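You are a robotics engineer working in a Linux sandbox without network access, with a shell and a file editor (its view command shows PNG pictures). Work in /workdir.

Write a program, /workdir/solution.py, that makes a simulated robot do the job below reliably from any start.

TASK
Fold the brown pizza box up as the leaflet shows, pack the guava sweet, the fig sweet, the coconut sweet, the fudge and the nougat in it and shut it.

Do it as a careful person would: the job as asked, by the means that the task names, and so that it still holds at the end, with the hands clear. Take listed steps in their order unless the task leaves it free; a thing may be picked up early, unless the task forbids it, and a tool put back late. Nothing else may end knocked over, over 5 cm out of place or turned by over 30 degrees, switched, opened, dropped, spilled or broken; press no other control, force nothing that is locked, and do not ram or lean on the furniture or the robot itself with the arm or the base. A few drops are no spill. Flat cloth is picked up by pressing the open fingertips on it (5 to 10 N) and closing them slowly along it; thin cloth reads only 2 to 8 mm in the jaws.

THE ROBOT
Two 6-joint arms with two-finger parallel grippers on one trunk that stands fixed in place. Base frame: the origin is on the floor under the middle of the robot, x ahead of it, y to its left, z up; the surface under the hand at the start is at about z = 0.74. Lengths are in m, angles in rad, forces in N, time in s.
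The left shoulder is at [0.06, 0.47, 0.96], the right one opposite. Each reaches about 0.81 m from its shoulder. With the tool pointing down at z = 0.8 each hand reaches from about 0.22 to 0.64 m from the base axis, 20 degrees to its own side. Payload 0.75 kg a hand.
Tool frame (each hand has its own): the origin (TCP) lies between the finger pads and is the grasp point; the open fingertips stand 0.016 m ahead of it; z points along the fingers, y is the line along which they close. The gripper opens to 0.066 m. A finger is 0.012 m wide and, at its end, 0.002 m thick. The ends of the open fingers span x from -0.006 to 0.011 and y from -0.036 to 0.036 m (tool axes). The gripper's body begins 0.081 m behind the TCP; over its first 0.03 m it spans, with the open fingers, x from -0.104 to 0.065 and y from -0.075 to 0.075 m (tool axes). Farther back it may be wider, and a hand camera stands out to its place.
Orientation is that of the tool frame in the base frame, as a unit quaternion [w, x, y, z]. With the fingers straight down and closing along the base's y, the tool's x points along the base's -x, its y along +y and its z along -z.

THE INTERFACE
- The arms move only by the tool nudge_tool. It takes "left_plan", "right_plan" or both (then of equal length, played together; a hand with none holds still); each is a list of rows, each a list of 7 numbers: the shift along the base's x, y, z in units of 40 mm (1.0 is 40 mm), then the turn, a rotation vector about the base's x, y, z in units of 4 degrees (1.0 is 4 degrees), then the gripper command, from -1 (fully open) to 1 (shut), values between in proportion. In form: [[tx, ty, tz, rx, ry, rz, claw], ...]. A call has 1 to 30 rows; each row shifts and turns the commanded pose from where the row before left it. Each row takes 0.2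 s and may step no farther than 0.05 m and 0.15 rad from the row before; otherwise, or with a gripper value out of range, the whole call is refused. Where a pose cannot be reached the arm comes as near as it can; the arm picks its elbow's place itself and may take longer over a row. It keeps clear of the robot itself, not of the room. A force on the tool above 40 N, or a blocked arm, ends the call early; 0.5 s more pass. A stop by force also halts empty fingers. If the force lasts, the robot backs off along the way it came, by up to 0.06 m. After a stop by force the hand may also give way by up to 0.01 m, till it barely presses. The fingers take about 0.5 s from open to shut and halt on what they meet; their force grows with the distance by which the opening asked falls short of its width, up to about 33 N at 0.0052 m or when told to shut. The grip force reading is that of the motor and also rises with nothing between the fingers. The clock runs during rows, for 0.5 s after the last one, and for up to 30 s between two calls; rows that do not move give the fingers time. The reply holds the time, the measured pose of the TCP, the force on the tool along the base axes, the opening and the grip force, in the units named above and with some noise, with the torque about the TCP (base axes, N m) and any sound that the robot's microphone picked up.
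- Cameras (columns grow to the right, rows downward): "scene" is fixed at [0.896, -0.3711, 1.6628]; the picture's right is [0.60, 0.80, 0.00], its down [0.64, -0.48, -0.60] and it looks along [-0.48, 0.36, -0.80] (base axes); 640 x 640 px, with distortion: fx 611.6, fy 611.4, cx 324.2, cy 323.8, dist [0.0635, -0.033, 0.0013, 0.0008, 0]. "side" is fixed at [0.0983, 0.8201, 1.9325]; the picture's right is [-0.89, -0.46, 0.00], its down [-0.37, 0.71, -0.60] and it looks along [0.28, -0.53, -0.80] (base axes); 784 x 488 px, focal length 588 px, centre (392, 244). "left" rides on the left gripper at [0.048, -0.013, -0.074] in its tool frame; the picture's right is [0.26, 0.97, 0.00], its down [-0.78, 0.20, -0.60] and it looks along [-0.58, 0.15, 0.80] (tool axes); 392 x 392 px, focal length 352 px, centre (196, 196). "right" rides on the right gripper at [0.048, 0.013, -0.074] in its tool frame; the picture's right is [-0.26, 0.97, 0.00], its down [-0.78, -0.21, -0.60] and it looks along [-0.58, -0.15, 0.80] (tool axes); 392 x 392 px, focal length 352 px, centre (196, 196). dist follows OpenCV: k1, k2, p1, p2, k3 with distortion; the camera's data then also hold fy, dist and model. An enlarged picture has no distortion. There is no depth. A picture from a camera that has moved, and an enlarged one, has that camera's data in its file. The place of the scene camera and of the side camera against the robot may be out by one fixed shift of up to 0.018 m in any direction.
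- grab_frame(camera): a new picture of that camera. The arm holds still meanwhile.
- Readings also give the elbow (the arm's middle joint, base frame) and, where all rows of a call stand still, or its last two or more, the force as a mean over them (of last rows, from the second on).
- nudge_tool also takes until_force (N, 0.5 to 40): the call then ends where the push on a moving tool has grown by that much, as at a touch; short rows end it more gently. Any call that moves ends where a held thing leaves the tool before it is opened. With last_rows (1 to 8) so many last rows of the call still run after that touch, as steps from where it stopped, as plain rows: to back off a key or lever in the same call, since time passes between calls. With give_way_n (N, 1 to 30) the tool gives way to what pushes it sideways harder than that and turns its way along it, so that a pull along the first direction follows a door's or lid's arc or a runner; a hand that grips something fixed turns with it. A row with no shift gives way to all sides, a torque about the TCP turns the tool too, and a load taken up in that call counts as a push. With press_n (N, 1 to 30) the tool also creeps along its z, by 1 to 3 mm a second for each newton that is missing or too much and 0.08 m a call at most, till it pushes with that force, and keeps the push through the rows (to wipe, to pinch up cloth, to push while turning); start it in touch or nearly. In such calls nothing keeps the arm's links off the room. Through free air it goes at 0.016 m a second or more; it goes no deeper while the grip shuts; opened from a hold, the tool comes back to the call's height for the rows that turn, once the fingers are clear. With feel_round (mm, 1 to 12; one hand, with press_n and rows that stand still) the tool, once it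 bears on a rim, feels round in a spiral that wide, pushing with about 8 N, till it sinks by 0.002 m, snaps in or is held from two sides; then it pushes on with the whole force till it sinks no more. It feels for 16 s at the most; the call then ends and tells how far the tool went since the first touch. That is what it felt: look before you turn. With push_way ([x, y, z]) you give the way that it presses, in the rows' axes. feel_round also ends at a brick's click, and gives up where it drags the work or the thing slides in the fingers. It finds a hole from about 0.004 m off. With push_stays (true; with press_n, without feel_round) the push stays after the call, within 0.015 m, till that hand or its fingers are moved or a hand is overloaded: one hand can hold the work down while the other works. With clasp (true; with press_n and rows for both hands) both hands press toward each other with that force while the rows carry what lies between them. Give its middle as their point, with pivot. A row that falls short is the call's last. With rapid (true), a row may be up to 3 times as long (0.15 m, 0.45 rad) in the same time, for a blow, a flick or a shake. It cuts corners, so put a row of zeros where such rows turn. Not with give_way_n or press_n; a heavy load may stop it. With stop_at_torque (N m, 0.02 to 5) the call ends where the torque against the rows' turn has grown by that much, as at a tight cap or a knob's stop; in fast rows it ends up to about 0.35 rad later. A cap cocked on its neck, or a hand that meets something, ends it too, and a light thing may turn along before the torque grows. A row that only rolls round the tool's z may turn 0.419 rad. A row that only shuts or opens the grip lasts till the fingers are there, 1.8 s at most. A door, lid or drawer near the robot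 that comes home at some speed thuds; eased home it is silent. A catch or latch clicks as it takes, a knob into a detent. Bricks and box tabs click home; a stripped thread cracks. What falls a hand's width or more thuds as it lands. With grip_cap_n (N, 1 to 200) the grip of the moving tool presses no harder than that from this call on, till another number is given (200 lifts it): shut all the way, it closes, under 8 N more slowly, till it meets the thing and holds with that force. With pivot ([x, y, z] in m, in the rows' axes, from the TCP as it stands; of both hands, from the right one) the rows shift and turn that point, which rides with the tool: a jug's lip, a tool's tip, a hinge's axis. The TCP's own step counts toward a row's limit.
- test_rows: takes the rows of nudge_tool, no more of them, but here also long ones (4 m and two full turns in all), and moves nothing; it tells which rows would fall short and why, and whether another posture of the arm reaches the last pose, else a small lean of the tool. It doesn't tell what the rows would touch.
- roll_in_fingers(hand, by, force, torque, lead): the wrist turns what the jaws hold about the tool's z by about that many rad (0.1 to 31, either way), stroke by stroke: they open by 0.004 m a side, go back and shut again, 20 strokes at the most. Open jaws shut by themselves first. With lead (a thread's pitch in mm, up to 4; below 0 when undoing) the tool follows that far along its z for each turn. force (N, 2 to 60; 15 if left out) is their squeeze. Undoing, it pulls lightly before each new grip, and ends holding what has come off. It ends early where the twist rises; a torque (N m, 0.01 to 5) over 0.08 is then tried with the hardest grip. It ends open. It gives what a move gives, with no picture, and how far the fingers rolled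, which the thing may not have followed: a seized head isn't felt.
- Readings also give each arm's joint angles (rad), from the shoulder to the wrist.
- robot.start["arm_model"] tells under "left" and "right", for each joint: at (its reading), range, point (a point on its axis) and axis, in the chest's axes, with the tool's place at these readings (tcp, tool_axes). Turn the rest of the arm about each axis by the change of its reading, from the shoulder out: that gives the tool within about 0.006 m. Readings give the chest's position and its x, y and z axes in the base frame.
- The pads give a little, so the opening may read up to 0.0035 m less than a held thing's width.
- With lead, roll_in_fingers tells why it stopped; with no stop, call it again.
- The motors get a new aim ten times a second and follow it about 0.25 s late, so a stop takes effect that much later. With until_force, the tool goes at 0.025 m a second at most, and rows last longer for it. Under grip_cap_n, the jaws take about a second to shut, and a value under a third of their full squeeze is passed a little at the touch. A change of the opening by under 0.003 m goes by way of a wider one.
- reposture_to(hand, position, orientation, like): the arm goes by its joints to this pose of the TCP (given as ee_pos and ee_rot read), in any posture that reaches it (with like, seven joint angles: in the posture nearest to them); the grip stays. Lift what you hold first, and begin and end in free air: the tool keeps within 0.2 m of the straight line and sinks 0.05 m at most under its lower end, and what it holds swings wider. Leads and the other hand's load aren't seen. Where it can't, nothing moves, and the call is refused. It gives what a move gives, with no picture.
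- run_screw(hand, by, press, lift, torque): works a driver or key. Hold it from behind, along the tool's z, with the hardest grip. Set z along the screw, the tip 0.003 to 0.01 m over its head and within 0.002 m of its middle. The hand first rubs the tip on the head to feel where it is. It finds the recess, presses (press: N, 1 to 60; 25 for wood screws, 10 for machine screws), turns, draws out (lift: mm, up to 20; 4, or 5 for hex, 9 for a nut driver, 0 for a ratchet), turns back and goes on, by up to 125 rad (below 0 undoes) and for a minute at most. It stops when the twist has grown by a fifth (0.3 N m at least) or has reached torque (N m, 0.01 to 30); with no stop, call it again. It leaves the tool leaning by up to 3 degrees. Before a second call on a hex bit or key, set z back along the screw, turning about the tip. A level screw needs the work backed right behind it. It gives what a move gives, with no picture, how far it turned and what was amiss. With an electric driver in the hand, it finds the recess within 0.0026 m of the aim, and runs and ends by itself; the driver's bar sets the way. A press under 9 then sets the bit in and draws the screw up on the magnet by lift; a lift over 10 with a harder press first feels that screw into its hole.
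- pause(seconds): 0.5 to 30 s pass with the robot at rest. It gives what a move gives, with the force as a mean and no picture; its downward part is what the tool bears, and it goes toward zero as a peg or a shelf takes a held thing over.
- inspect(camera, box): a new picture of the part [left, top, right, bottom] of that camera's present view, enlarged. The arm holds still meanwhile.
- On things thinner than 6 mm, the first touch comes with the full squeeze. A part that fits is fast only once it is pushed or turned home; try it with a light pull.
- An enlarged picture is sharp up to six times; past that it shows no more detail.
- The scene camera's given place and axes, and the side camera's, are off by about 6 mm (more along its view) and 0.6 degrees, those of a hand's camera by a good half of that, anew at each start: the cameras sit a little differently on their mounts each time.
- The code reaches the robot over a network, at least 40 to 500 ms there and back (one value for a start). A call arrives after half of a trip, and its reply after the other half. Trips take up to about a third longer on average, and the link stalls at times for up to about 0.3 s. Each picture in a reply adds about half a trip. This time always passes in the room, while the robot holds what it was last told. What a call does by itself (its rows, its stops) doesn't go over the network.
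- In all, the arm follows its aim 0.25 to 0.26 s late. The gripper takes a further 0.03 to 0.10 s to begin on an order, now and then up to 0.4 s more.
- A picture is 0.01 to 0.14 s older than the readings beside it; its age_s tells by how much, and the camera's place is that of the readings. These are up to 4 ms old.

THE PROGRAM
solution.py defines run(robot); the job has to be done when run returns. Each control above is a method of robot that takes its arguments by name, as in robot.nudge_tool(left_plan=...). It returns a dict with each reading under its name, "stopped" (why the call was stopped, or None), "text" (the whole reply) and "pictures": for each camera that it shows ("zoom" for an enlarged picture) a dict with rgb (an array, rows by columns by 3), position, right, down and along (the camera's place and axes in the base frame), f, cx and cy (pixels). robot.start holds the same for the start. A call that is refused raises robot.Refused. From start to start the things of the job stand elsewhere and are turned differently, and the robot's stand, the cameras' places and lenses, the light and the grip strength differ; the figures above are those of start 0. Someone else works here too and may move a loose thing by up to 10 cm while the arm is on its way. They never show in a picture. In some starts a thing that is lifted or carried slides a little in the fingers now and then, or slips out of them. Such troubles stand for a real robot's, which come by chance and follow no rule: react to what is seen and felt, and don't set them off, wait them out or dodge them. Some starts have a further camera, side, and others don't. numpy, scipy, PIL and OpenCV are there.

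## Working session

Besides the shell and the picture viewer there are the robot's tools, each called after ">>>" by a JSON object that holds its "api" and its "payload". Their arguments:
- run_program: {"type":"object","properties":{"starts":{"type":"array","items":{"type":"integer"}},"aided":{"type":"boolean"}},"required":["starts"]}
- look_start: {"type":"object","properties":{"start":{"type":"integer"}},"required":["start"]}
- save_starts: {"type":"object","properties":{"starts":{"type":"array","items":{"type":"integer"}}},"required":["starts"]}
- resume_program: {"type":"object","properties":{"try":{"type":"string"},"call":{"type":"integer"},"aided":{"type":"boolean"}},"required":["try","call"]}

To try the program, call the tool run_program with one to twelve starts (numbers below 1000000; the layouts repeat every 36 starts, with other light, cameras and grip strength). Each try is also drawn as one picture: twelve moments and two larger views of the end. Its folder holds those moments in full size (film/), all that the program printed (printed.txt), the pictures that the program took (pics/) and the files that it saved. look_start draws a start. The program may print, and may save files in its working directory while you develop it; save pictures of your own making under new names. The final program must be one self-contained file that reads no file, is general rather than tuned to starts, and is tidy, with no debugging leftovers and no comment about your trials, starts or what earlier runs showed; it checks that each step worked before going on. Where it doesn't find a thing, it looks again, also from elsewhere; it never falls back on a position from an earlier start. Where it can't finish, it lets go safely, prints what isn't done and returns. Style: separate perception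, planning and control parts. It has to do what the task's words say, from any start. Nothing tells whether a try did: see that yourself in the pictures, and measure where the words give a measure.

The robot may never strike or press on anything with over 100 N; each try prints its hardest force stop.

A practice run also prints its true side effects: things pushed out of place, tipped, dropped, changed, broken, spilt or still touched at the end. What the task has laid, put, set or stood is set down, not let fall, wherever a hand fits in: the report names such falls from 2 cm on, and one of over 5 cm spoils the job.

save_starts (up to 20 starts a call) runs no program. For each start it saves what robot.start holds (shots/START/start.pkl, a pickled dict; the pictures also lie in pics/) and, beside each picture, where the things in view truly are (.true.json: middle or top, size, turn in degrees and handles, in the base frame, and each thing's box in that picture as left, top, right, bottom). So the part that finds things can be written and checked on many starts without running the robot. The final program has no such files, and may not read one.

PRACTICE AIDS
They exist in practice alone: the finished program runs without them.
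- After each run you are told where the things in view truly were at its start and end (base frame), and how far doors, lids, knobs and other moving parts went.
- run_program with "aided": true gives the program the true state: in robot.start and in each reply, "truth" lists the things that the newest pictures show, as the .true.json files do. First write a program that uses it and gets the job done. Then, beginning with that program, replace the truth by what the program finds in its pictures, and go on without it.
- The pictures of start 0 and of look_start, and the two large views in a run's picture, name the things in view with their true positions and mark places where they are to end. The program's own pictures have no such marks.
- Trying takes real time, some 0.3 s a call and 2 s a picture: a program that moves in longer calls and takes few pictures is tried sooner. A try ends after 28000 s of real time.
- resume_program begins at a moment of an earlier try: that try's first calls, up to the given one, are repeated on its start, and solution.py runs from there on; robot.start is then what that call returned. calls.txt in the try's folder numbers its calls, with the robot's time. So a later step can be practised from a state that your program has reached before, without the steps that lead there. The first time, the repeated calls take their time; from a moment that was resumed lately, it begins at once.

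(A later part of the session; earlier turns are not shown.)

```bash
cd /workdir; ls; wc -l src/*.py exp/*.py; cat src/a_base.py src/b_box.py
```

```text
S.sh
an1.pkl
an1.py
an2.py
an3.py
an4.py
an5.pkl
an5.py
an6.py
cal30.pkl
cal_005_start21.pkl
cal_005_start30.pkl
devutil.py
exp
fake.py
flatfit.py
kin.py
lg.sh
lib.py
mk.sh
pics
runs
shots
solution.py
src
start0
t1.py
t2.py
t3.py
tile.py
v
   94 src/a_base.py
  126 src/b_box.py
  246 src/c_vision.py
  167 src/e_control.py
   92 exp/ctl0.py
  124 exp/ctl1.py
   59 exp/dev.py
   37 exp/e1.py
   51 exp/e2.py
   43 exp/e3.py
   34 exp/e4.py
   43 exp/e5.py
   10 exp/e6.py
   18 exp/e7.py
   17 exp/e8.py
  111 exp/ops.py
 1272 total
import numpy as np
import cv2
from scipy import ndimage
from scipy.spatial.transform import Rotation

MM = 0.001
DEG = np.pi / 180
UP = np.array([0.0, 0.0, 1.0])


def unit(v):
    v = np.asarray(v, float)
    return v / np.linalg.norm(v)


def turn(w):
    """Rotation matrix of a rotation vector."""
    return cv2.Rodrigues(np.asarray(w, float).reshape(3))[0]


def turn_of(R):
    """Rotation vector of a rotation matrix."""
    return Rotation.from_matrix(R).as_rotvec()


def cross(a, b):
    return np.array([a[1] * b[2] - a[2] * b[1], a[2] * b[0] - a[0] * b[2], a[0] * b[1] - a[1] * b[0]])


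def tool_frame(z, y):
    """Tool axes with the fingers along z, closing as nearly along y as they can."""
    z = unit(z)
    y = unit(np.asarray(y, float) - z * (z @ np.asarray(y, float)))
    return np.stack([cross(y, z), y, z], 1)


def from_quat(q):
    return Rotation.from_quat([q[1], q[2], q[3], q[0]]).as_matrix()


def to_quat(R):
    x, y, z, w = Rotation.from_matrix(R).as_quat()
    return [float(w), float(x), float(y), float(z)]


JOINTS = [0, 1, 3, 4, 5, 6]


class Kinematics:
    """The six moving joints of one arm."""

    def __init__(self, model, chest):
        self.at = np.array(model['at'], float)[JOINTS]
        self.limits = np.array(model['range'], float)[JOINTS]
        self.points = np.array(model['point'], float)[JOINTS] + chest
        axes = np.array(model['axis'], float)[JOINTS]
        self.axes = axes / np.linalg.norm(axes, axis=1)[:, None]
        self.tcp = np.array(model['tcp'], float) + chest
        self.tool = Rotation.from_matrix(np.array(model['tool_axes'], float).T).as_matrix()

    def chain(self, q):
        """TCP, tool axes, and a point and the direction of each joint axis."""
        R, t = np.eye(3), np.zeros(3)
        points, axes = np.empty((6, 3)), np.empty((6, 3))
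        for i in range(6):
            points[i], axes[i] = R @ self.points[i] + t, R @ self.axes[i]
            R = R @ turn(self.axes[i] * (q[i] - self.at[i]))
            t = points[i] - R @ self.points[i]
        return R @ self.tcp + t, R @ self.tool, points, axes

    def pose(self, q):
        return self.chain(q)[:2]

    def solve(self, p, R, q):
        """Joint angles near q for a pose, and by how much they miss it."""
        q = np.array(q, float)
        for _ in range(40):
            p0, R0, points, axes = self.chain(q)
            error = np.r_[p - p0, 0.2 * turn_of(R @ R0.T)]
            if error @ error < 1e-11:
                break
            J = np.r_[np.cross(axes, p0 - points).T, 0.2 * axes.T]
            step = np.linalg.solve(J.T @ J + 2e-6 * np.eye(6), J.T @ error)
            q += step * min(1.0, 0.4 / np.abs(step).max())
            q = np.clip(q, self.limits[:, 0], self.limits[:, 1])
        return q, float(np.linalg.norm(error))

    def weight_torques(self, q):
        """Torques of the arm's own weight about its joints, roughly."""
        p, R, points, axes = self.chain(q)
        masses = ((1, 0.8, (points[1] + points[2]) / 2), (2, 1.0, (points[2] + points[4]) / 2),
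                  (5, 1.0, 0.45 * points[4] + 0.55 * p))
        return np.array([sum(-9.8 * m * cross(c - points[j], UP) @ axes[j] for last, m, c in masses if last >= j)
                         for j in range(6)])


# ---------------------------------------------------------------- the box

CARD = 3 * MM
SIDES = {'left': -1, 'right': 1}


def mirrored(half):
    return half + [(-x, y) for x, y in reversed(half)]


def cut_blank():
    """The panels of the flat blank in mm: parent, a point of the crease, the way out from it, outline.

    The origin is the middle of the floor, y points to the lid."""
    panels = {
        'floor': (None, (0, 0), (0, 0), mirrored([(91.5, -96.5), (91.5, 96.5)])),
        'front wall': ('floor', (0, -96.5), (0, -1), mirrored([(91.5, -96.5), (93, -98), (93, -144.5)])),
        'wall top': ('front wall', (0, -144.5), (0, -1), mirrored([(89.5, -144.5), (89.1, -151.5)])),
        'inner wall': ('wall top', (0, -151.5), (0, -1), mirrored(
            [(89.1, -151.5), (86.5, -196.5), (69, -196.5), (67, -199.5), (34, -199.5), (32, -196.5)])),
        'back wall': ('floor', (0, 96.5), (0, 1), mirrored([(91.5, 96.5), (91.5, 144.5)])),
        'lid': ('back wall', (0, 144.5), (0, 1), mirrored([(87.5, 144.5), (87.5, 327.5)])),
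        'lid flap': ('lid', (0, 327.5), (0, 1), mirrored([(81, 327.5), (70, 367)])),
    }
    for name, s in SIDES.items():
        def on_side(outline):
            return [(s * x, y) for x, y in outline]
        wall = name + ' side'
        panels[wall] = ('floor', (s * 91.5, 0), (s, 0), on_side([(91.5, -93), (139.5, -93), (139.5, 93), (91.5, 93)]))
        panels[name + ' front ear'] = (wall, (s * 116, -93), (0, -1), on_side(
            [(94.6, -93), (94.6, -152.3), (127.7, -152.3), (137.8, -132), (137.8, -93)]))
        panels[name + ' back ear'] = (wall, (s * 116, 93), (0, 1), on_side(
            [(94.6, 93), (94.6, 147.5), (127.5, 147.5), (137.7, 128.5), (137.7, 93)]))
        panels[name + ' lid wing'] = ('lid', (s * 87.5, 240), (s, 0), on_side(
            [(87.5, 149.2), (96, 150.7), (103.8, 156.3), (111.7, 165.3), (119.5, 177.3), (127.2, 193.5), (127.2, 303.8),
             (87.5, 320)]))
    return panels


PANELS = cut_blank()
NAMES = list(PANELS)
SLOTS = [[(s * 32.3, -91.6), (s * 68.5, -91.6), (s * 68.5, -87.4), (s * 32.3, -87.4)] for s in (-1, 1)]


class Sheet:
    """Which panel lies where on the flat blank, and points along its cut edges."""

    CORNER, CELL = np.array([-0.16, -0.22]), 0.4 * MM

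    def __init__(self):
        self.map = np.full((1520, 800), 255, np.uint8)
        shapes = [(i, PANELS[name][3], i) for i, name in enumerate(NAMES)] + [(0, slot, 255) for slot in SLOTS]
        for _, outline, label in shapes:
            cells = (np.array(outline) * MM - self.CORNER) / self.CELL
            cv2.fillPoly(self.map, [np.round(cells * 16).astype(np.int32)], label, shift=4)
        rows = []
        for i, outline, _ in shapes:
            corners = np.array(outline) * MM
            for a, b in zip(corners, np.roll(corners, -1, 0)):
                count = int(np.linalg.norm(b - a) / 0.004)
                along = unit(b - a)
                for point in a + np.outer((np.arange(count) + 0.5) / max(count, 1), b - a):
                    for out in (np.array([along[1], -along[0]]), np.array([-along[1], along[0]])):
                        if self.panel_at(point - out * MM) == i and self.panel_at(point + out * MM) == 255:
                            rows.append([i, *point, 0, *out, 0])
        rows = np.array(rows)
        self.owner, self.points, self.outward = rows[:, 0].astype(int), rows[:, 1:4], rows[:, 4:7]

    def panel_at(self, xy):
        cell = np.clip(np.nan_to_num((xy - self.CORNER) / self.CELL + 0.5), 0, (799, 1519)).astype(int)
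        return self.map[cell[..., 1], cell[..., 0]]


SHEET = Sheet()


class Box:
    """Where the box lies and how far each crease is bent."""

    def __init__(self, x, y, z, yaw):
        self.values = dict(x=x, y=y, z=z, yaw=yaw, **dict.fromkeys(NAMES[1:], 0.0))

    def __getitem__(self, name):
        return self.values[name]

    def changed(self, values):
        other = Box(0, 0, 0, 0)
        other.values = {**self.values, **values}
        return other

    def way(self, x, y, z):
        """A direction in the box's axes as one in the base frame."""
        return turn(UP * self['yaw']) @ np.array([x, y, z], float)

    def point(self, x, y, z):
        """A place in the box's axes (mm, z above the table) as one in the base frame."""
        return np.array([self['x'], self['y'], self['z']]) + self.way(x, y, z) * MM

    def local(self, p):
        return (p - self.point(0, 0, 0)) @ turn(UP * self['yaw']) / MM

    def frames(self):
        """For each panel the turn and shift that take its place on the flat blank to the base frame."""
        frames = {'floor': (turn(UP * self['yaw']), self.point(0, 0, 0) + UP * CARD / 2)}
        for name in NAMES[1:]:
            parent, crease, out, _ = PANELS[name]
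            R, t = frames[parent]
            bend = turn(np.array([out[1], -out[0], 0]) * self[name])
            crease = np.array([*crease, 0]) * MM
            frames[name] = (R @ bend, t + R @ (crease - bend @ crease))
        return np.array([f[0] for f in frames.values()]), np.array([f[1] for f in frames.values()])

    def place(self, owner, points):
        R, t = self.frames()
        return np.einsum('nij,nj->ni', R[owner], points) + t[owner]

    def hits(self, eye, targets):
        """For each panel and target: where the ray from the eye meets the panel (1 is at the target), or inf."""
        R, t = self.frames()
        start = np.einsum('pij,pi->pj', R, eye - t)
        ways = (targets - eye) @ R
        reach = -start[:, 2:] / np.where(np.abs(ways[..., 2]) < 1e-9, 1e-9, ways[..., 2])
        met = SHEET.panel_at(start[:, None, :2] + reach[..., None] * ways[..., :2]) == np.arange(len(NAMES))[:, None]
        return np.where(met & (reach > 0), reach, np.inf)
```

```bash
cd /workdir; cat src/c_vision.py
```

```text
# ---------------------------------------------------------------- perception

TABLE = 0.74
OPEN = 0.066
FINGER = np.array([(7.9, 0.6, 16.2), (-1.7, 0.6, 16.2), (-16.3, 0.6, -53), (23.8, 25.9, -53), (7.9, 1.5, 16.2)]) * MM


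class Picture:
    """A picture without distortion, the colours that matter in it, and the camera's place."""

    def __init__(self, data):
        rgb, self.f = np.ascontiguousarray(data['rgb']), float(data['f'])
        self.centre = np.array([data['cx'], data['cy']]) - 0.5
        if 'dist' in data:
            lens, plain = (np.array([[self.f, 0, self.centre[0]], [0, fy, self.centre[1]], [0, 0, 1]])
                           for fy in (data.get('fy', self.f), self.f))
            rgb = cv2.undistort(rgb, lens, np.array(data['dist'], float), None, plain)
        self.size = np.array(rgb.shape[1::-1])
        self.position = np.array(data['position'], float)
        self.axes = Rotation.from_matrix(np.stack([data['right'], data['down'], data['along']], 1)).as_matrix()
        self.rgb = cv2.GaussianBlur(rgb.astype(np.float32), (0, 0), 0.8) + 4
        red, green, blue = cv2.split(self.rgb)
        self.card_light = np.log(np.maximum(2 * red - green, 20))
        smooth = cv2.GaussianBlur(self.rgb, (0, 0), 1.2)
        self.redness, self.blueness = np.log(smooth[..., 0] / smooth[..., 1]), np.log(smooth[..., 2] / smooth[..., 1])
        self.table = (self.redness < -0.04) & (self.blueness < -0.09)
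        self.card = ((self.redness > np.where(smooth[..., 0] < 85, 0.11, 0.03)) & (self.redness < 0.5)
                     & (self.blueness < -0.09) & (self.blueness > -0.6))
        other = cv2.morphologyEx((~self.table & ~self.card).astype(np.uint8), cv2.MORPH_OPEN, np.ones((7, 7)))
        self.hidden = cv2.dilate(other, np.ones((7, 7))) > 0

    def pixels(self, points):
        seen = (points - self.position) @ self.axes
        return self.centre + self.f * seen[..., :2] / np.maximum(seen[..., 2:], 1e-3)

    def inside(self, uv, margin=2):
        return ((uv >= margin) & (uv <= self.size - 1 - margin)).all(-1)

    def at(self, image, uv):
        uv = np.clip(uv, -1, 2000).astype(np.float32).reshape(-1, uv.shape[-2], 2)
        return cv2.remap(image.astype(np.float32), uv[..., 0], uv[..., 1], cv2.INTER_LINEAR,
                         borderMode=cv2.BORDER_REPLICATE)

    def on_level(self, uv, z):
        """Where the rays through these pixels meet a level plane."""
        rays = np.c_[(uv - self.centre) / self.f, np.ones(len(uv))] @ self.axes.T
        return self.position + rays * (z - self.position[2]) / np.minimum(rays[:, 2:], -1e-3)


def normals_in(picture, points, along, outward):
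    """The pixels of points on edges, and the edges' outward normals in the picture."""
    uv = picture.pixels(points)
    tangent = picture.pixels(points + along * MM) - uv
    normal = tangent[:, ::-1] * [1, -1] / (np.linalg.norm(tangent, axis=1)[:, None] + 1e-9)
    return uv, normal * np.sign(((picture.pixels(points + outward * MM) - uv) * normal).sum(1))[:, None]


def falls_across(picture, image, uv, normal, reach):
    """By how much the image falls along each normal, pixel by pixel from -reach to reach."""
    steps = np.arange(-reach - 1.0, reach + 2)
    profile = picture.at(image, uv[:, None] + normal[:, None] * steps[:, None])
    return profile[:, :-2] - profile[:, 2:]


def strongest(falls):
    """Offset and strength of the best edge in each row, near ones preferred."""
    reach = falls.shape[1] // 2
    offsets, rows = np.arange(-reach, reach + 1), np.arange(len(falls))
    best = np.clip((falls * (1 - 0.5 * (offsets / reach) ** 2)).argmax(1), 1, 2 * reach - 1)
    before, peak, after = falls[rows, best - 1], falls[rows, best], falls[rows, best + 1]
    fine = np.clip(0.5 * (before - after) / np.minimum(before - 2 * peak + after, -1e-6), -0.5, 0.5)
    return offsets[best] + fine, np.where((peak >= before) & (peak >= after), peak, 0)


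class Edges:
    """The cut edges of a box that a picture should show, and where it does show them."""

    def __init__(self, picture, box, reach, panels=None):
        self.picture = picture
        R, t = box.frames()
        keep = np.ones(len(SHEET.owner), bool) if panels is None else np.isin(SHEET.owner, [NAMES.index(n) for n in panels])
        owner, points = SHEET.owner[keep], SHEET.points[keep].copy()
        face, outward = R[owner][:, :, 2], np.einsum('nij,nj->ni', R[owner], SHEET.outward[keep])
        to_eye = picture.position - box.place(owner, points)
        distance = np.linalg.norm(to_eye, axis=1)
        facing = (face * to_eye).sum(1) / distance
        points[:, 2] = np.sign(facing) * CARD / 2
        places = box.place(owner, points)
        uv, normal = normals_in(picture, places, np.cross(face, outward), outward)
        hits = box.hits(picture.position, places + outward * MM)
        hits[owner, np.arange(len(owner))] = np.inf
        seen = ((np.abs(facing) > 0.12) & picture.inside(uv, 3) & (hits.min(0) > 1 - 0.003 / distance)
                & (picture.at(picture.hidden, uv)[0] < 0.5))
        either = (np.isfinite(hits.min(0)) & ((outward * to_eye).sum(1) < 0.1 * distance))[seen]
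        self.owner, self.points, self.normal, uv = owner[seen], points[seen], normal[seen], uv[seen]
        self.spacing = np.minimum(picture.f * 0.004 / distance[seen] / 6, 1)
        self.offset = self.strength = np.zeros(0)
        if seen.any():
            falls = falls_across(picture, picture.card_light, uv, self.normal, reach)
            self.offset, self.strength = strongest(np.where(either[:, None], 1.5 * np.abs(falls), falls))
        self.uv = uv + self.normal * self.offset[:, None]
        self.found = self.strength > 0.08
        if seen.any():
            self.found &= (picture.at(picture.hidden, self.uv)[0] < 0.5) & picture.inside(self.uv)
            self.found &= picture.at(picture.card, self.uv - 3 * self.normal)[0] > 0.4

    def misses(self, box):
        """How far, in pixels, the box's edges lie from those found."""
        misses = ((self.picture.pixels(box.place(self.owner, self.points)) - self.uv) * self.normal).sum(1)
        return misses[self.found]


class Fingers:
    """The outlines of a hand's own fingers in its picture; they tell how the camera sits on the hand."""

    def __init__(self, view, reach):
        lines = []
        for s in (-1, 1):
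            y = s * (view.opening / MM / 2 + 0.6)
            for a, b, out, part in (((7.9, y, 16.2), (-1.7, y, 16.2), (0, 0, 1), np.linspace(0.2, 0.8, 5)),
                                    ((-1.7, y, 16.2), (-9.1, y, -18.8), (-1, 0, 0), np.linspace(0.05, 1, 8)),
                                    ((7.9, y + s * 0.9, 16.2), (12.5, y + s * 8.1, -3.8), (1, 0, 0.3), np.linspace(0.1, 1, 7))):
                a, b = np.array(a) * MM, np.array(b) * MM
                lines += [[a + (b - a) * u, unit(b - a), out] for u in part]
        self.view = view
        self.points, along, outward = np.array(lines).transpose(1, 0, 2)
        p, R = view.tool
        uv, self.normal = normals_in(view, p + self.points @ R.T, along @ R.T, outward @ R.T)
        light, colour = view.rgb.max(2), view.rgb.max(2) - view.rgb.min(2)
        dark = -np.clip(np.maximum(light - 54, 0) / 50 + np.maximum(colour / 20 - 0.25, 0), 0, 1.2)
        offset, strength = strongest(falls_across(view, dark, uv, self.normal, reach))
        self.uv, self.found = uv + self.normal * offset[:, None], (strength > 0.25) & view.inside(uv)

    def misses(self):
        p, R = self.view.tool
        return ((self.view.pixels(p + self.points @ R.T) - self.uv) * self.normal).sum(1)[self.found]


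class Calibration:
    """How an arm and its camera truly sit: joint zeros, give under the arm's weight, the camera's mount."""

    SPREAD = np.r_[[0.02, 0.03, 0.03, 0.04, 0.05, 0.05], [0.003, 0.003], [0.003] * 3, [0.004] * 3]

    def __init__(self, kinematics):
        self.kinematics, self.values = kinematics, np.zeros(14)

    def joint_errors(self, q):
        errors = self.values[:6].copy()
        errors[1:3] += self.values[6:8] * self.kinematics.weight_torques(q)[1:3]
        return errors


class HandView(Picture):
    """A picture of a hand's camera, placed by the arm's calibration."""

    def __init__(self, data, calibration, q, opening):
        super().__init__(data)
        self.calibration, self.q, self.opening = calibration, q.copy(), opening
        p, R = calibration.kinematics.pose(q)
        self.mount = (self.position - p) @ R, R.T @ self.axes
        self.place()
        fingers = np.zeros(self.hidden.shape, np.uint8)
        for s in (-1, 1):
            corners = (FINGER + [0, opening / 2, 0]) * [1, s, 1]
            uv = self.pixels(self.tool[0] + corners @ self.tool[1].T)
            cv2.fillConvexPoly(fingers, cv2.convexHull(np.clip(uv, -3000, 3000).astype(np.int32)), 1)
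        self.hidden |= cv2.dilate(fingers, np.ones((9, 9))) > 0

    def place(self):
        values = self.calibration.values
        self.tool = p, R = self.calibration.kinematics.pose(self.q + self.calibration.joint_errors(self.q))
        self.position, self.axes = p + R @ (self.mount[0] + values[8:11]), R @ turn(values[11:]) @ self.mount[1]


def robust_fit(misses, x, prior, spread, scale, rounds=3):
    """Gauss-Newton with outliers weighed down and a Gaussian prior; gives the values and their spread."""
    x = np.array(x, float)
    for _ in range(rounds):
        r = misses(x)
        J = np.stack([(misses(x + 1e-5 * e) - r) / 1e-5 for e in np.eye(len(x))], 1)
        weights = 1 / (1 + (r / scale) ** 2) ** 2 / (3 * scale) ** 2
        normal = J.T @ (J * weights[:, None]) + np.diag(1 / spread ** 2)
        x -= np.linalg.solve(normal, J.T @ (weights * r) + (x - prior) / spread ** 2)
    return x, np.sqrt(np.diag(np.linalg.inv(normal)))


def calibrate(views, box, reaches):
    """Fits the arms' calibrations and the flat blank's place to hand pictures of it."""
    arms = list({id(view.calibration): view.calibration for view in views}.values())
    names = ['x', 'y', 'z', 'yaw']

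    def apply(x):
        for i, arm in enumerate(arms):
            if (arm.values != x[4 + 14 * i:18 + 14 * i]).any():
                arm.values = x[4 + 14 * i:18 + 14 * i].copy()
                for view in views:
                    if view.calibration is arm:
                        view.place()
        return box.changed(dict(zip(names, x)))

    def misses(x):
        blank = apply(x)
        return np.concatenate([e.misses(blank) for e in edges] + [f.misses() for f in fingers])

    x = np.r_[[box[n] for n in names], np.concatenate([arm.values for arm in arms])]
    prior = np.r_[x[:2], TABLE, x[3], np.zeros(14 * len(arms))]
    spread = np.r_[0.03, 0.03, 0.001, 0.1, np.tile(Calibration.SPREAD, len(arms))]
    for reach in reaches:
        edges = [Edges(view, apply(x), reach) for view in views]
        fingers = [Fingers(view, min(reach, 25)) for view in views]
        x, _ = robust_fit(misses, x, prior, spread, reach / 2.5, 2)
    return apply(x)


def agreement(views, box, panels=None, reach=3):
    """How many of the box's edge points the pictures bear out, and how many they should show."""
    edges = [Edges(view, box, reach, panels) for view in views]
    return (sum(e.spacing[e.found & (np.abs(e.offset) < reach - 0.6)].sum() for e in edges),
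            sum(e.spacing.sum() for e in edges))


def with_children(name):
    return [name] + [child for other in NAMES if PANELS[other][0] == name for child in with_children(other)]


def sweep(views, box, name, angles):
    """The box with one crease at the angle that the pictures bear out best."""
    scores = []
    for angle in angles:
        edges = [Edges(view, box.changed({name: angle}), 4, with_children(name)) for view in views]
        scores.append(sum((e.spacing * (np.minimum(e.strength / 0.25, 1) * e.found
                                        * (1 - (e.offset / 5) ** 2) - 0.35)).sum() for e in edges))
    return box.changed({name: angles[int(np.argmax(scores))]})


def track(views, box, spreads, reaches):
    """Fits the named values of the box to the pictures; gives it and how sure each value is."""
    names = list(spreads)
    x = prior = np.array([box[n] for n in names])
    for reach in reaches:
        edges = [Edges(view, box.changed(dict(zip(names, x))), reach) for view in views]
        x, sure = robust_fit(lambda x: np.concatenate([e.misses(box.changed(dict(zip(names, x)))) for e in edges]),
                             x, prior, np.array(list(spreads.values())), reach / 2.5, 2)
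    return box.changed(dict(zip(names, x))), dict(zip(names, sure))
```

```bash
cd /workdir; cat src/e_control.py exp/dev.py exp/ops.py; cat S.sh mk.sh lg.sh
```

```text
# ---------------------------------------------------------------- control

TIP = np.array([3.1, 0, 16.2]) * MM
NO_PUSH = np.zeros(3)


class Setback(Exception):
    """A move did not go as planned; the step may be tried again."""


class Pose:
    """Where the middle between the fingertips is to be, the tool's axes, the opening, and the push of a tip."""

    def __init__(self, tip, axes, gap=OPEN, push=NO_PUSH, finger=0):
        self.tip, self.axes, self.gap, self.push, self.finger = np.array(tip, float), axes, gap, np.array(push, float), finger

    @staticmethod
    def at(point, axes, gap=OPEN, finger=0, push=0.0, jaws=None):
        """The pose with the lowest point of one finger's tip (-1 or 1; 0 for both) at a point."""
        tip = point - axes[:, 1] * finger * gap / 2 + UP * 4.8 * MM * abs(axes[2, 0])
        return Pose(tip, axes, gap if jaws is None else jaws, -UP * push, finger * gap / 2)

    def but(self, **changes):
        return Pose(**{**vars(self), **changes})

    def raised(self, by):
        return self.but(tip=self.tip + UP * by, push=NO_PUSH)

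    def tool(self):
        return self.tip - self.axes @ TIP, self.axes

    def towards(self, other, step=0.025):
        """Even steps from this pose to another."""
        w = turn_of(other.axes @ self.axes.T)
        count = 1 + int(max(np.linalg.norm(other.tip - self.tip) / step, np.linalg.norm(w) / 0.12,
                            np.linalg.norm(other.push - self.push) / 6))
        return [Pose(self.tip + (other.tip - self.tip) * u, turn(w * u) @ self.axes, self.gap + (other.gap - self.gap) * u,
                     self.push + (other.push - self.push) * u, other.finger) for u in np.arange(1, count + 1) / count]


class Arm:
    """Turns poses into rows, allowing for the joints' errors, friction, sag and softness."""

    FRICTION = np.array([2.5, 16.5, 8.0, 2.5, 4.0, 3.5]) / 1000
    SAG = np.array([0, 2.8, 1.4, 0, 0, 0]) / 1000
    STIFFNESS = np.array([140.0, 210, 230, 60, 110, 30])

    def __init__(self, name, start):
        self.name = name
        self.kinematics = Kinematics(start['arm_model'][name], np.array(start['chest position'], float))
        self.calibration = Calibration(self.kinematics)
        self.friction = self.FRICTION.copy()
        self.read(start)
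        self.restart(self.q - self.SAG * self.kinematics.weight_torques(self.q), OPEN)

    def read(self, reply):
        self.q = self.kinematics.solve(np.array(reply[self.name + '_ee_pos']), from_quat(reply[self.name + '_ee_rot']),
                                       np.array(reply[self.name + '_joint angles'])[JOINTS])[0]
        self.opening, self.grip = reply[self.name + '_finger_gap'], reply[self.name + '_finger_force']
        self.force = np.array(reply.get(self.name + '_mean force', reply[self.name + '_ft_force']))

    def restart(self, commanded, gap):
        """Takes the place where the arm stands as its goal, with these joint angles commanded."""
        self.command, self.aim, self.goal = self.kinematics.pose(commanded), self.q.copy(), self.pose().but(gap=gap)
        self.heading, self.came, self.bias = np.zeros(6), np.zeros(6), np.zeros(6)

    def pose(self):
        p, R = self.kinematics.pose(self.q + self.calibration.joint_errors(self.q))
        return Pose(p + R @ TIP, R, self.opening)

    def joints_for(self, pose, near):
        """The readings at which the hand truly is at a pose, and by how much they miss it."""
        q, miss = self.kinematics.solve(*pose.tool(), near + self.calibration.joint_errors(near))
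        return q - self.calibration.joint_errors(q), miss

    def rows(self, path):
        rows = []
        for pose in path:
            q, miss = self.joints_for(pose, self.aim)
            if miss > 0.002:
                log('MISS', self.name, miss, pose.tip * 1000)
            self.heading = np.clip(self.heading + (q - self.aim) / 0.0015, -1, 1)
            self.aim, self.goal = q, pose
            rows += self.rows_to_aim()
        return rows

    def rows_to_aim(self):
        p, R, points, axes = self.kinematics.chain(self.aim)
        torques = np.cross(axes, p + R @ (TIP + [0, self.goal.finger, 0]) - points) @ self.goal.push
        p, R = self.kinematics.pose(self.aim - self.SAG * self.kinematics.weight_torques(self.aim)
                                    + self.friction * self.heading + self.bias + torques / self.STIFFNESS)
        shift, w = p - self.command[0], turn_of(R @ self.command[1].T)
        self.command = p, R
        count = 1 + int(max(np.linalg.norm(shift) / 0.049, np.linalg.norm(w) / 0.148))
        claw = np.clip(1 - 2 * self.goal.gap / OPEN, -1, 1)
        return [[float(v) for v in np.r_[shift / count / 0.04, w / count / (4 * DEG), claw]]] * count

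    def rest(self):
        """Rows that take the allowance for friction away again, so that the joints do not creep on."""
        self.came, self.heading = self.heading, np.zeros(6)
        return self.rows_to_aim()

    def learn(self):
        """Learns from where the arm has come to rest in free air; tells whether it is close to its goal."""
        error = self.aim - self.q
        off = np.abs(error) > np.array([0.7, 0.8, 1.2, 4, 3, 4]) / 1000
        lesson = error * off * (np.abs(self.came) > 0.9)
        self.bias += 0.6 * lesson
        self.friction = np.clip(self.friction + 0.3 * lesson * self.came, 0.5 * self.FRICTION, 1.4 * self.FRICTION)
        close = np.linalg.norm(self.goal.tip - self.pose().tip) < 0.0015 and np.abs(error).max() < 0.012
        self.heading = np.sign(error) * off * (not close)
        return close


class Hands:
    """Moves the two arms and takes their pictures."""

    def __init__(self, robot):
        self.robot, self.heard = robot, ''
        self.arms = {name: Arm(name, robot.start) for name in ('left', 'right')}

    def take(self, reply):
        for arm in self.arms.values():
            arm.read(reply)
        self.heard += reply['text']
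        if reply['stopped']:
            for arm in self.arms.values():
                arm.restart(arm.q, arm.goal.gap)
            raise Setback(reply['stopped'])

    def send(self, plans, **options):
        count = max(len(rows) for rows in plans.values())
        plans = {arm.name + '_plan': rows + [[0.0] * 6 + rows[-1][6:]] * (count - len(rows)) for arm, rows in plans.items()}
        for first in range(0, count, 30):
            self.take(self.robot.nudge_tool(**{key: rows[first:first + 30] for key, rows in plans.items()}, **options))

    def play(self, paths, wait=2, **options):
        """Runs a path of poses for each of these arms at the same time."""
        plans = {}
        for arm, path in paths.items():
            rows = arm.rows(path) or arm.rows_to_aim()
            plans[arm] = rows + ([[0.0] * 6 + rows[-1][6:]] * wait + arm.rest() if wait else [])
        self.send(plans, **options)

    def move(self, arm, *poses, step=0.025, **options):
        self.play({arm: through(arm.goal, poses, step)}, **options)

    def settle(self, arm):
        for _ in range(2):
            if arm.learn():
                return
            self.play({arm: []})

    def view(self, arm):
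        reply = self.robot.grab_frame(camera=arm.name)
        return HandView(reply['pictures'][arm.name], arm.calibration, arm.q, arm.opening)


def through(start, poses, step=0.025):
    """A path along straight lines from one pose through others."""
    path = []
    for pose in poses:
        path += start.towards(pose, step)
        start = pose
    return path


import pickle, copy
LOG=open('log.txt','w')
def log(*a):
    print(*a,file=LOG); LOG.flush()
np.set_printoptions(precision=1,suppress=True,linewidth=200)
def freeze(o,memo):
    if id(o) in memo: return memo[id(o)]
    if isinstance(o,Spy): return ('SPY',)
    if type(o).__module__==Spy.__module__ and hasattr(o,'__dict__'):
        r=memo[id(o)]={'CLASS':type(o).__name__}; r.update({k:freeze(v,memo) for k,v in vars(o).items()}); return r
    if isinstance(o,dict): return {k:freeze(v,memo) for k,v in o.items()}
    if isinstance(o,(list,tuple)): return type(o)(freeze(v,memo) for v in o)
    return copy.deepcopy(o)
def thaw(o,memo,spy):
    if id(o) in memo: return memo[id(o)]
    if isinstance(o,tuple) and len(o)==1 and isinstance(o[0],str) and o[0]=='SPY': return spy
    if isinstance(o,dict) and 'CLASS' in o:
        c=globals()[o['CLASS']]; r=memo[id(o)]=c.__new__(c); r.__dict__.update({k:thaw(v,memo,spy) for k,v in o.items() if k!='CLASS'}); return r
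    if isinstance(o,dict): return {k:thaw(v,memo,spy) for k,v in o.items()}
    if isinstance(o,(list,tuple)): return type(o)(thaw(v,memo,spy) for v in o)
    return o
class Spy:
    """counts calls, keeps truth and pictures"""
    def __init__(s,robot):
        s.robot=robot; s.start=robot.start; s.Refused=robot.Refused; s.n=0; s.truth={}; s.fresh={}; s.states={}; s.shots=[]; s.r=robot.start; s.note(robot.start)
        s.cams={k:{a:b for a,b in v.items() if a!='rgb'} for k,v in robot.start.get('pictures',{}).items()}
    def note(s,r):
        for t in r.get('truth',[]): s.truth[t['name'].replace('brown pizza ','').replace('box ','')]=t
    def __getattr__(s,name):
        def call(**kw):
            r=getattr(s.robot,name)(**kw); s.n+=1; s.note(r)
            if 'left_ee_pos' in r: s.r=r
            for l in r['text'].split('\n'):
                if any(w in l for w in('sound','click','thud','hear')): log('SOUND #%d'%s.n,l)
            if r.get('stopped'): log('STOPPED #%d'%s.n,r['stopped'])
            if r.get('pictures'): s.shots.append(dict(n=s.n,reply={k:v for k,v in s.r.items() if k not in('pictures','truth','text')},pics={k:dict(v,rgb=cv2.imencode('.png',v['rgb'])[1]) for k,v in r['pictures'].items()},truth=dict(s.truth)))
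            return r
        return call
    def tell(s,tag=''):
        b=s.truth.get('box',{'centre':[0,0,0]}); r=s.r
        log(tag,'#%d'%s.n,'t%.0f'%r['time'],np.array(b.get('centre'))*1000,b.get('yaw'),b.get('tilt') or '',{k:v['now'] for k,v in s.truth.items() if abs(v.get('now',0))>1.5},
            'F',*[np.array(r[h+'_ft_force']) for h in('left','right')],'gap %.1f %.1f'%(r['left_finger_gap']*1000,r['right_finger_gap']*1000))
    def zoom(s,X,half=0.13,cam='scene'):
        p=s.cams[cam]; d=np.array(X)-p['position']; z=d@p['along']
        u=p['cx']+p['f']*(d@p['right'])/z; v=p['cy']+p['f']*(d@p['down'])/z; h=p['f']*half/z
        s.inspect(camera=cam,box=[int(u-h),int(v-h),int(u+h),int(v+h)])
    def mark(s,tag,job):
        s.states[s.n]=dict(job=freeze(job,{}),truth=dict(s.truth),cams=s.cams); log('MARK',tag,s.n)
    def resume(s,run,n):
        st=pickle.load(open('/workdir/runs/%s/state.pkl'%run,'rb'))[n]; s.n=n; s.truth=st['truth']; s.cams=st['cams']; return thaw(st['job'],{},s)
    def save(s):
        pickle.dump(s.states,open('state.pkl','wb')); pickle.dump(s.shots,open('shots.pkl','wb'))
def run(robot):
    global SPY
    SPY=Spy(robot)
    try: main(SPY)
    finally: SPY.save()


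def hand_axes(box, lean_to, lean, close, roll=0.0):
    """Tool axes: the hand leans back towards lean_to (box xy), closes along `close`; the camera is on the low side."""
    back, close = unit(box.way(*lean_to, 0)), box.way(*close, 0)
    axes = tool_frame(-UP * np.cos(lean * DEG) - back * np.sin(lean * DEG), close)
    if axes[:, 0] @ back < 0:
        axes = axes * [-1, -1, 1]
    return turn(cross(close, UP) * roll * DEG) @ axes


def finger_on(axes, way):
    return 1 if axes[:, 1] @ way > 0 else -1


class Job:
    def __init__(s,robot):
        s.hands=Hands(robot); s.F,s.H=s.hands.arms['left'],s.hands.arms['right']
        cv,bv=pickle.load(open('/workdir/cal30.pkl','rb'))
        for n,a in s.hands.arms.items(): a.calibration.values=cv[n]; a.goal=a.pose()
        s.box=Box(0,0,0,0).changed(bv)
    def truth_angles(s):
        s.box=s.box.changed({k:v['now']*DEG for k,v in SPY.truth.items() if 'now' in v})
    def look(s,*arms,tag='look'):
        views=[s.hands.view(a) for a in arms]; s.truth_angles(); b0=s.box
        s.box,sure=track(views,s.box,dict(x=.006,y=.006,yaw=.04),(30,20,12,7,4,3))
        SPY.shots[-1]['box']=s.box.values; SPY.shots[-1]['cal']={n:a.calibration.values for n,a in s.hands.arms.items()}
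        SPY.tell('%s moved %.1f %.1f %.1f agree %.0f/%.0f |'%(tag,*b0.local(s.box.point(0,0,0))[:2],(s.box['yaw']-b0['yaw'])/DEG,*agreement(views,s.box)))
    def rep(s,tag,arm):
        p=arm.pose(); log(tag,arm.name,'tips',*[s.box.local(p.tip+p.axes[:,1]*k*p.gap/2) for k in(-1,1)],'grip',arm.grip,'F',arm.force@turn(UP*s.box['yaw']))
    def over(s,arm,pose,z=0.085):
        """travel: up, across, down to above the pose"""
        g=arm.goal; h=s.box['z']+z
        s.hands.move(arm,g.raised(max(0,h-g.tip[2])),pose.raised(max(0,h-pose.tip[2])),step=0.04)
    def hold(s,arm,x,y,axes,gap=0.04,N=27):
        s.over(arm,Pose.at(s.box.point(x,y,3),axes,gap))
        s.hands.move(arm,Pose.at(s.box.point(x,y,8),axes,gap),Pose.at(s.box.point(x,y,3),axes,gap,push=N),step=0.02); s.rep('hold',arm)
    def unhold(s,arm,z=0.08):
        s.hands.move(arm,arm.goal.raised(0),arm.goal.raised(z))
    def pinch(s,arm,crease,out,width,axes_of,cap=15,N=24,top=24,inside=None):
        """crease: box xy of the point on the crease; out: unit xy"""
        b=s.box; inside=62-width+4 if inside is None else inside
        inside=OPEN/MM-5-width if inside is None else inside
        def P(z,roll,gap=OPEN,**k):
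            ax=axes_of(roll); return Pose.at(s.box.point(*(np.array(crease)-np.array(out)*inside),z),ax,gap,-finger_on(ax,s.box.way(*out,0)),**k)
        s.over(arm,P(10,-3)); s.hands.move(arm,P(10,-3)); s.hands.settle(arm); s.look(arm,tag='  pre-pinch'); s.hands.move(arm,P(8,-3)); s.rep('above',arm)
        s.hands.move(arm,P(3,-3,push=N)); s.rep('press',arm)
        s.hands.play({arm:[P(3,-3,(inside+width+1)*MM,push=N,jaws=0)]*2},grip_cap_n=cap); s.rep('squeeze',arm); g=arm.opening
        s.hands.play({arm:[P(3,r,g-0.004*(r/30)**2,push=N,jaws=0) for r in np.linspace(2,top,5)]},wait=0); s.rep('rolled',arm); SPY.tell('   ')
        s.hands.play({arm:[P(3,top,g,push=f,jaws=arm.opening) for f in (N*0.6,N*0.3,2)]+[P(6,top,OPEN)]},grip_cap_n=200,wait=0)
        s.hands.move(arm,P(40,top/2))
    def stiff(s,name): return 0.0039*(0.65 if 'wing' in name else 1)
    def push_path(s,name,crease,out,width,axes,a0,a1,bite=12):
        fing=finger_on(axes,s.box.way(*out,0)); path=[]
        for th in np.linspace(a0,a1,int(abs(a1-a0)/7)+2):
            t=th*DEG
            if th<=90: d,z=width*np.cos(t)+1.5*np.sin(t)+0.6,max(1.0,1.5+width*np.sin(t)-bite*min(1,0.5+th/120))
            else: r=width-bite; d,z=r*np.cos(t)+2.1*np.sin(t),1.5+r*np.sin(t)-2.1*np.cos(t)
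            M=s.stiff(name)*(max(0,th-s.box[name]/DEG) if a1<a0 else min(max(0,th-s.box[name]/DEG),13+0.4*(th-13))) if a1>a0 else s.stiff(name)*max(0,th-0.6*(a0-13))
            f=M/(width if th<60 else width-bite*min(1,(th-60)/30))*1000
            path.append(Pose.at(s.box.point(*(np.array(crease)+np.array(out)*d),z),axes,OPEN,fing).but(push=f*(UP*np.cos(t)-s.box.way(*out,0)*np.sin(t))))
        return path
    def push(s,arm,name,crease,out,width,axes,goal,show=()):
        now=min(s.box[name]/DEG,88); path=s.push_path(name,crease,out,width,axes,now,goal)
        start=path[0].but(tip=path[0].tip+s.box.way(*out,0)*0.008+UP*0.002)
        s.over(arm,start); s.hands.move(arm,start); s.hands.settle(arm); s.look(arm,tag='  pre-push')
        a=now
        for b in [v for v in show if now<v<goal]+[goal]:
            s.hands.play({arm:s.push_path(name,crease,out,width,axes,a,b)},wait=2 if b==goal else 0); s.rep('  at %d'%b,arm); SPY.tell('     '); a=b
        if show: SPY.zoom(s.box.point(*crease,20))
        s.hands.play({arm:s.push_path(name,crease,out,width,axes,goal,max(now,0.6*(goal-13)-12))[::2]}); s.hands.move(arm,arm.goal.raised(0.06))
    def drag(s,x,y,yaw,N=7):
        b=s.box; spots={s.F:(-110,(0,-1)),s.H:(190,(0,1))}
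        P=lambda b,a,z,**k: Pose.at(b.point(0,spots[a][0],z),hand_axes(b,spots[a][1],15,(1,0)),0.05,**k)
        for a in spots: s.over(a,P(b,a,3))
        s.hands.play({a:through(a.goal,[P(b,a,8),P(b,a,3,push=N)],0.02) for a in spots})
        dy=(yaw-b['yaw']+np.pi)%(2*np.pi)-np.pi; n=int(np.hypot(x-b['x'],y-b['y'])/0.01+abs(dy)/0.05)+2
        bs=[b.changed(dict(x=b['x']+(x-b['x'])*u,y=b['y']+(y-b['y'])*u,yaw=b['yaw']+dy*u)) for u in np.arange(1,n+1)/n]
        def path(a):
            ps=[P(c,a,3,push=N) for c in [b]+bs]
            return [q.but(push=q.push+unit(q.tip-p.tip)*0.5*N) for p,q in zip(ps,ps[1:])]
        s.hands.play({a:path(a) for a in spots}); s.box=bs[-1]; SPY.tell('dragged')
        s.hands.play({a:through(a.goal,[a.goal.raised(0),a.goal.raised(0.12).but(gap=OPEN)],0.03) for a in spots}); s.look(s.F,s.H,tag='after drag')
    def axes(s,arm,lean,close):
        """lean: box xy vector in degrees towards which the hand leans back"""
        close=s.box.way(*close,0); back=s.box.way(*np.tan(np.array(lean)*DEG),1)
        ax=tool_frame(-back,close); out=np.array([0.6,-0.8 if arm.name=='left' else 0.8,0])
        return ax*[-1,-1,1] if ax[:,0]@out>0 else ax
    def arc(s,name,crease,out,width,axes,angles,rest,top,preload,k):
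        fing=finger_on(axes,s.box.way(*out,0)); o=s.box.way(*out,0); path=[]
        b0=min(10,max(0,1.5+width*np.sin(rest*DEG)-1.5*np.cos(rest*DEG)-0.5))
        for th in angles:
            t=th*DEG; u=o*np.cos(t)+UP*np.sin(t); n=o*np.sin(t)-UP*np.cos(t)
            bite=np.interp(th,[40,85],[b0,10]); down=-UP if th<90 else -u
            p=s.box.point(*crease,1.5)+(u*width+n*1.5+o*0.6+down*bite)*MM
            M=k*max(0,min(th-rest,13+0.4*(th-13)) if top is None else th-0.6*(top-13))
            f=-n*M/(width-bite*np.sin(min(t,np.pi/2)))*1000-u*preload*np.interp(th,[30,55],[1,0])
            path.append(Pose.at(p,axes,OPEN,fing).but(push=f))
        return path
    def lift(s,arm,name,crease,out,width,axes,goal,preload,k,show=(),rest=None):
        now=min(s.box[name]/DEG,88) if rest is None else rest; o=s.box.way(*out,0)
        A=lambda angles,top=None,pre=preload: s.arc(name,crease,out,width,axes,angles,now,top,pre,k)
        first=A([now],pre=0)[0]; start=first.but(tip=first.tip+o*0.007+UP*0.004)
        s.over(arm,start); s.hands.move(arm,start); s.hands.settle(arm); s.look(arm,tag='  pre-lift')
        first=A([now],pre=0)[0]; down=-UP*(3 if now<6 else 0); p1=A([now])[0]
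        s.hands.move(arm,first.but(tip=first.tip+o*0.006,push=down),first.but(push=down*(1+0*o)+o*down[2]*0.8),p1.but(push=p1.push+down*0.7),step=0.004,wait=0); s.rep('  loaded',arm)
        a=now
        for b in [v for v in show if now<v<goal]+[goal]:
            s.hands.play({arm:A(np.linspace(a,b,int((b-a)/5)+2)[1:])},wait=2 if b==goal else 0); s.rep('  at %d'%b,arm); SPY.tell('     '); a=b
        s.hands.play({arm:A(np.linspace(goal,max(now,0.6*(goal-13)-10),int(goal/25)+2),goal,0)},wait=0)
        s.hands.move(arm,arm.goal.but(tip=arm.goal.tip+o*0.008,push=NO_PUSH),arm.goal.but(tip=arm.goal.tip+o*0.008).raised(0.05))
S="src/a_base.py src/b_box.py src/c_vision.py src/e_control.py exp/dev.py"
#!/bin/bash
cat "$@" > /workdir/solution.py; python3 -c "import ast;ast.parse(open('/workdir/solution.py').read())"; date
#!/bin/bash
d=$(ls -d /workdir/runs/${1}* | tail -1)
sed -e "s/'//g; s/left /L/g; s/right /R/g; s/front /f/g; s/back /b/g; s/  */ /g" $d/log.txt | cut -c1-${2:-200}
```

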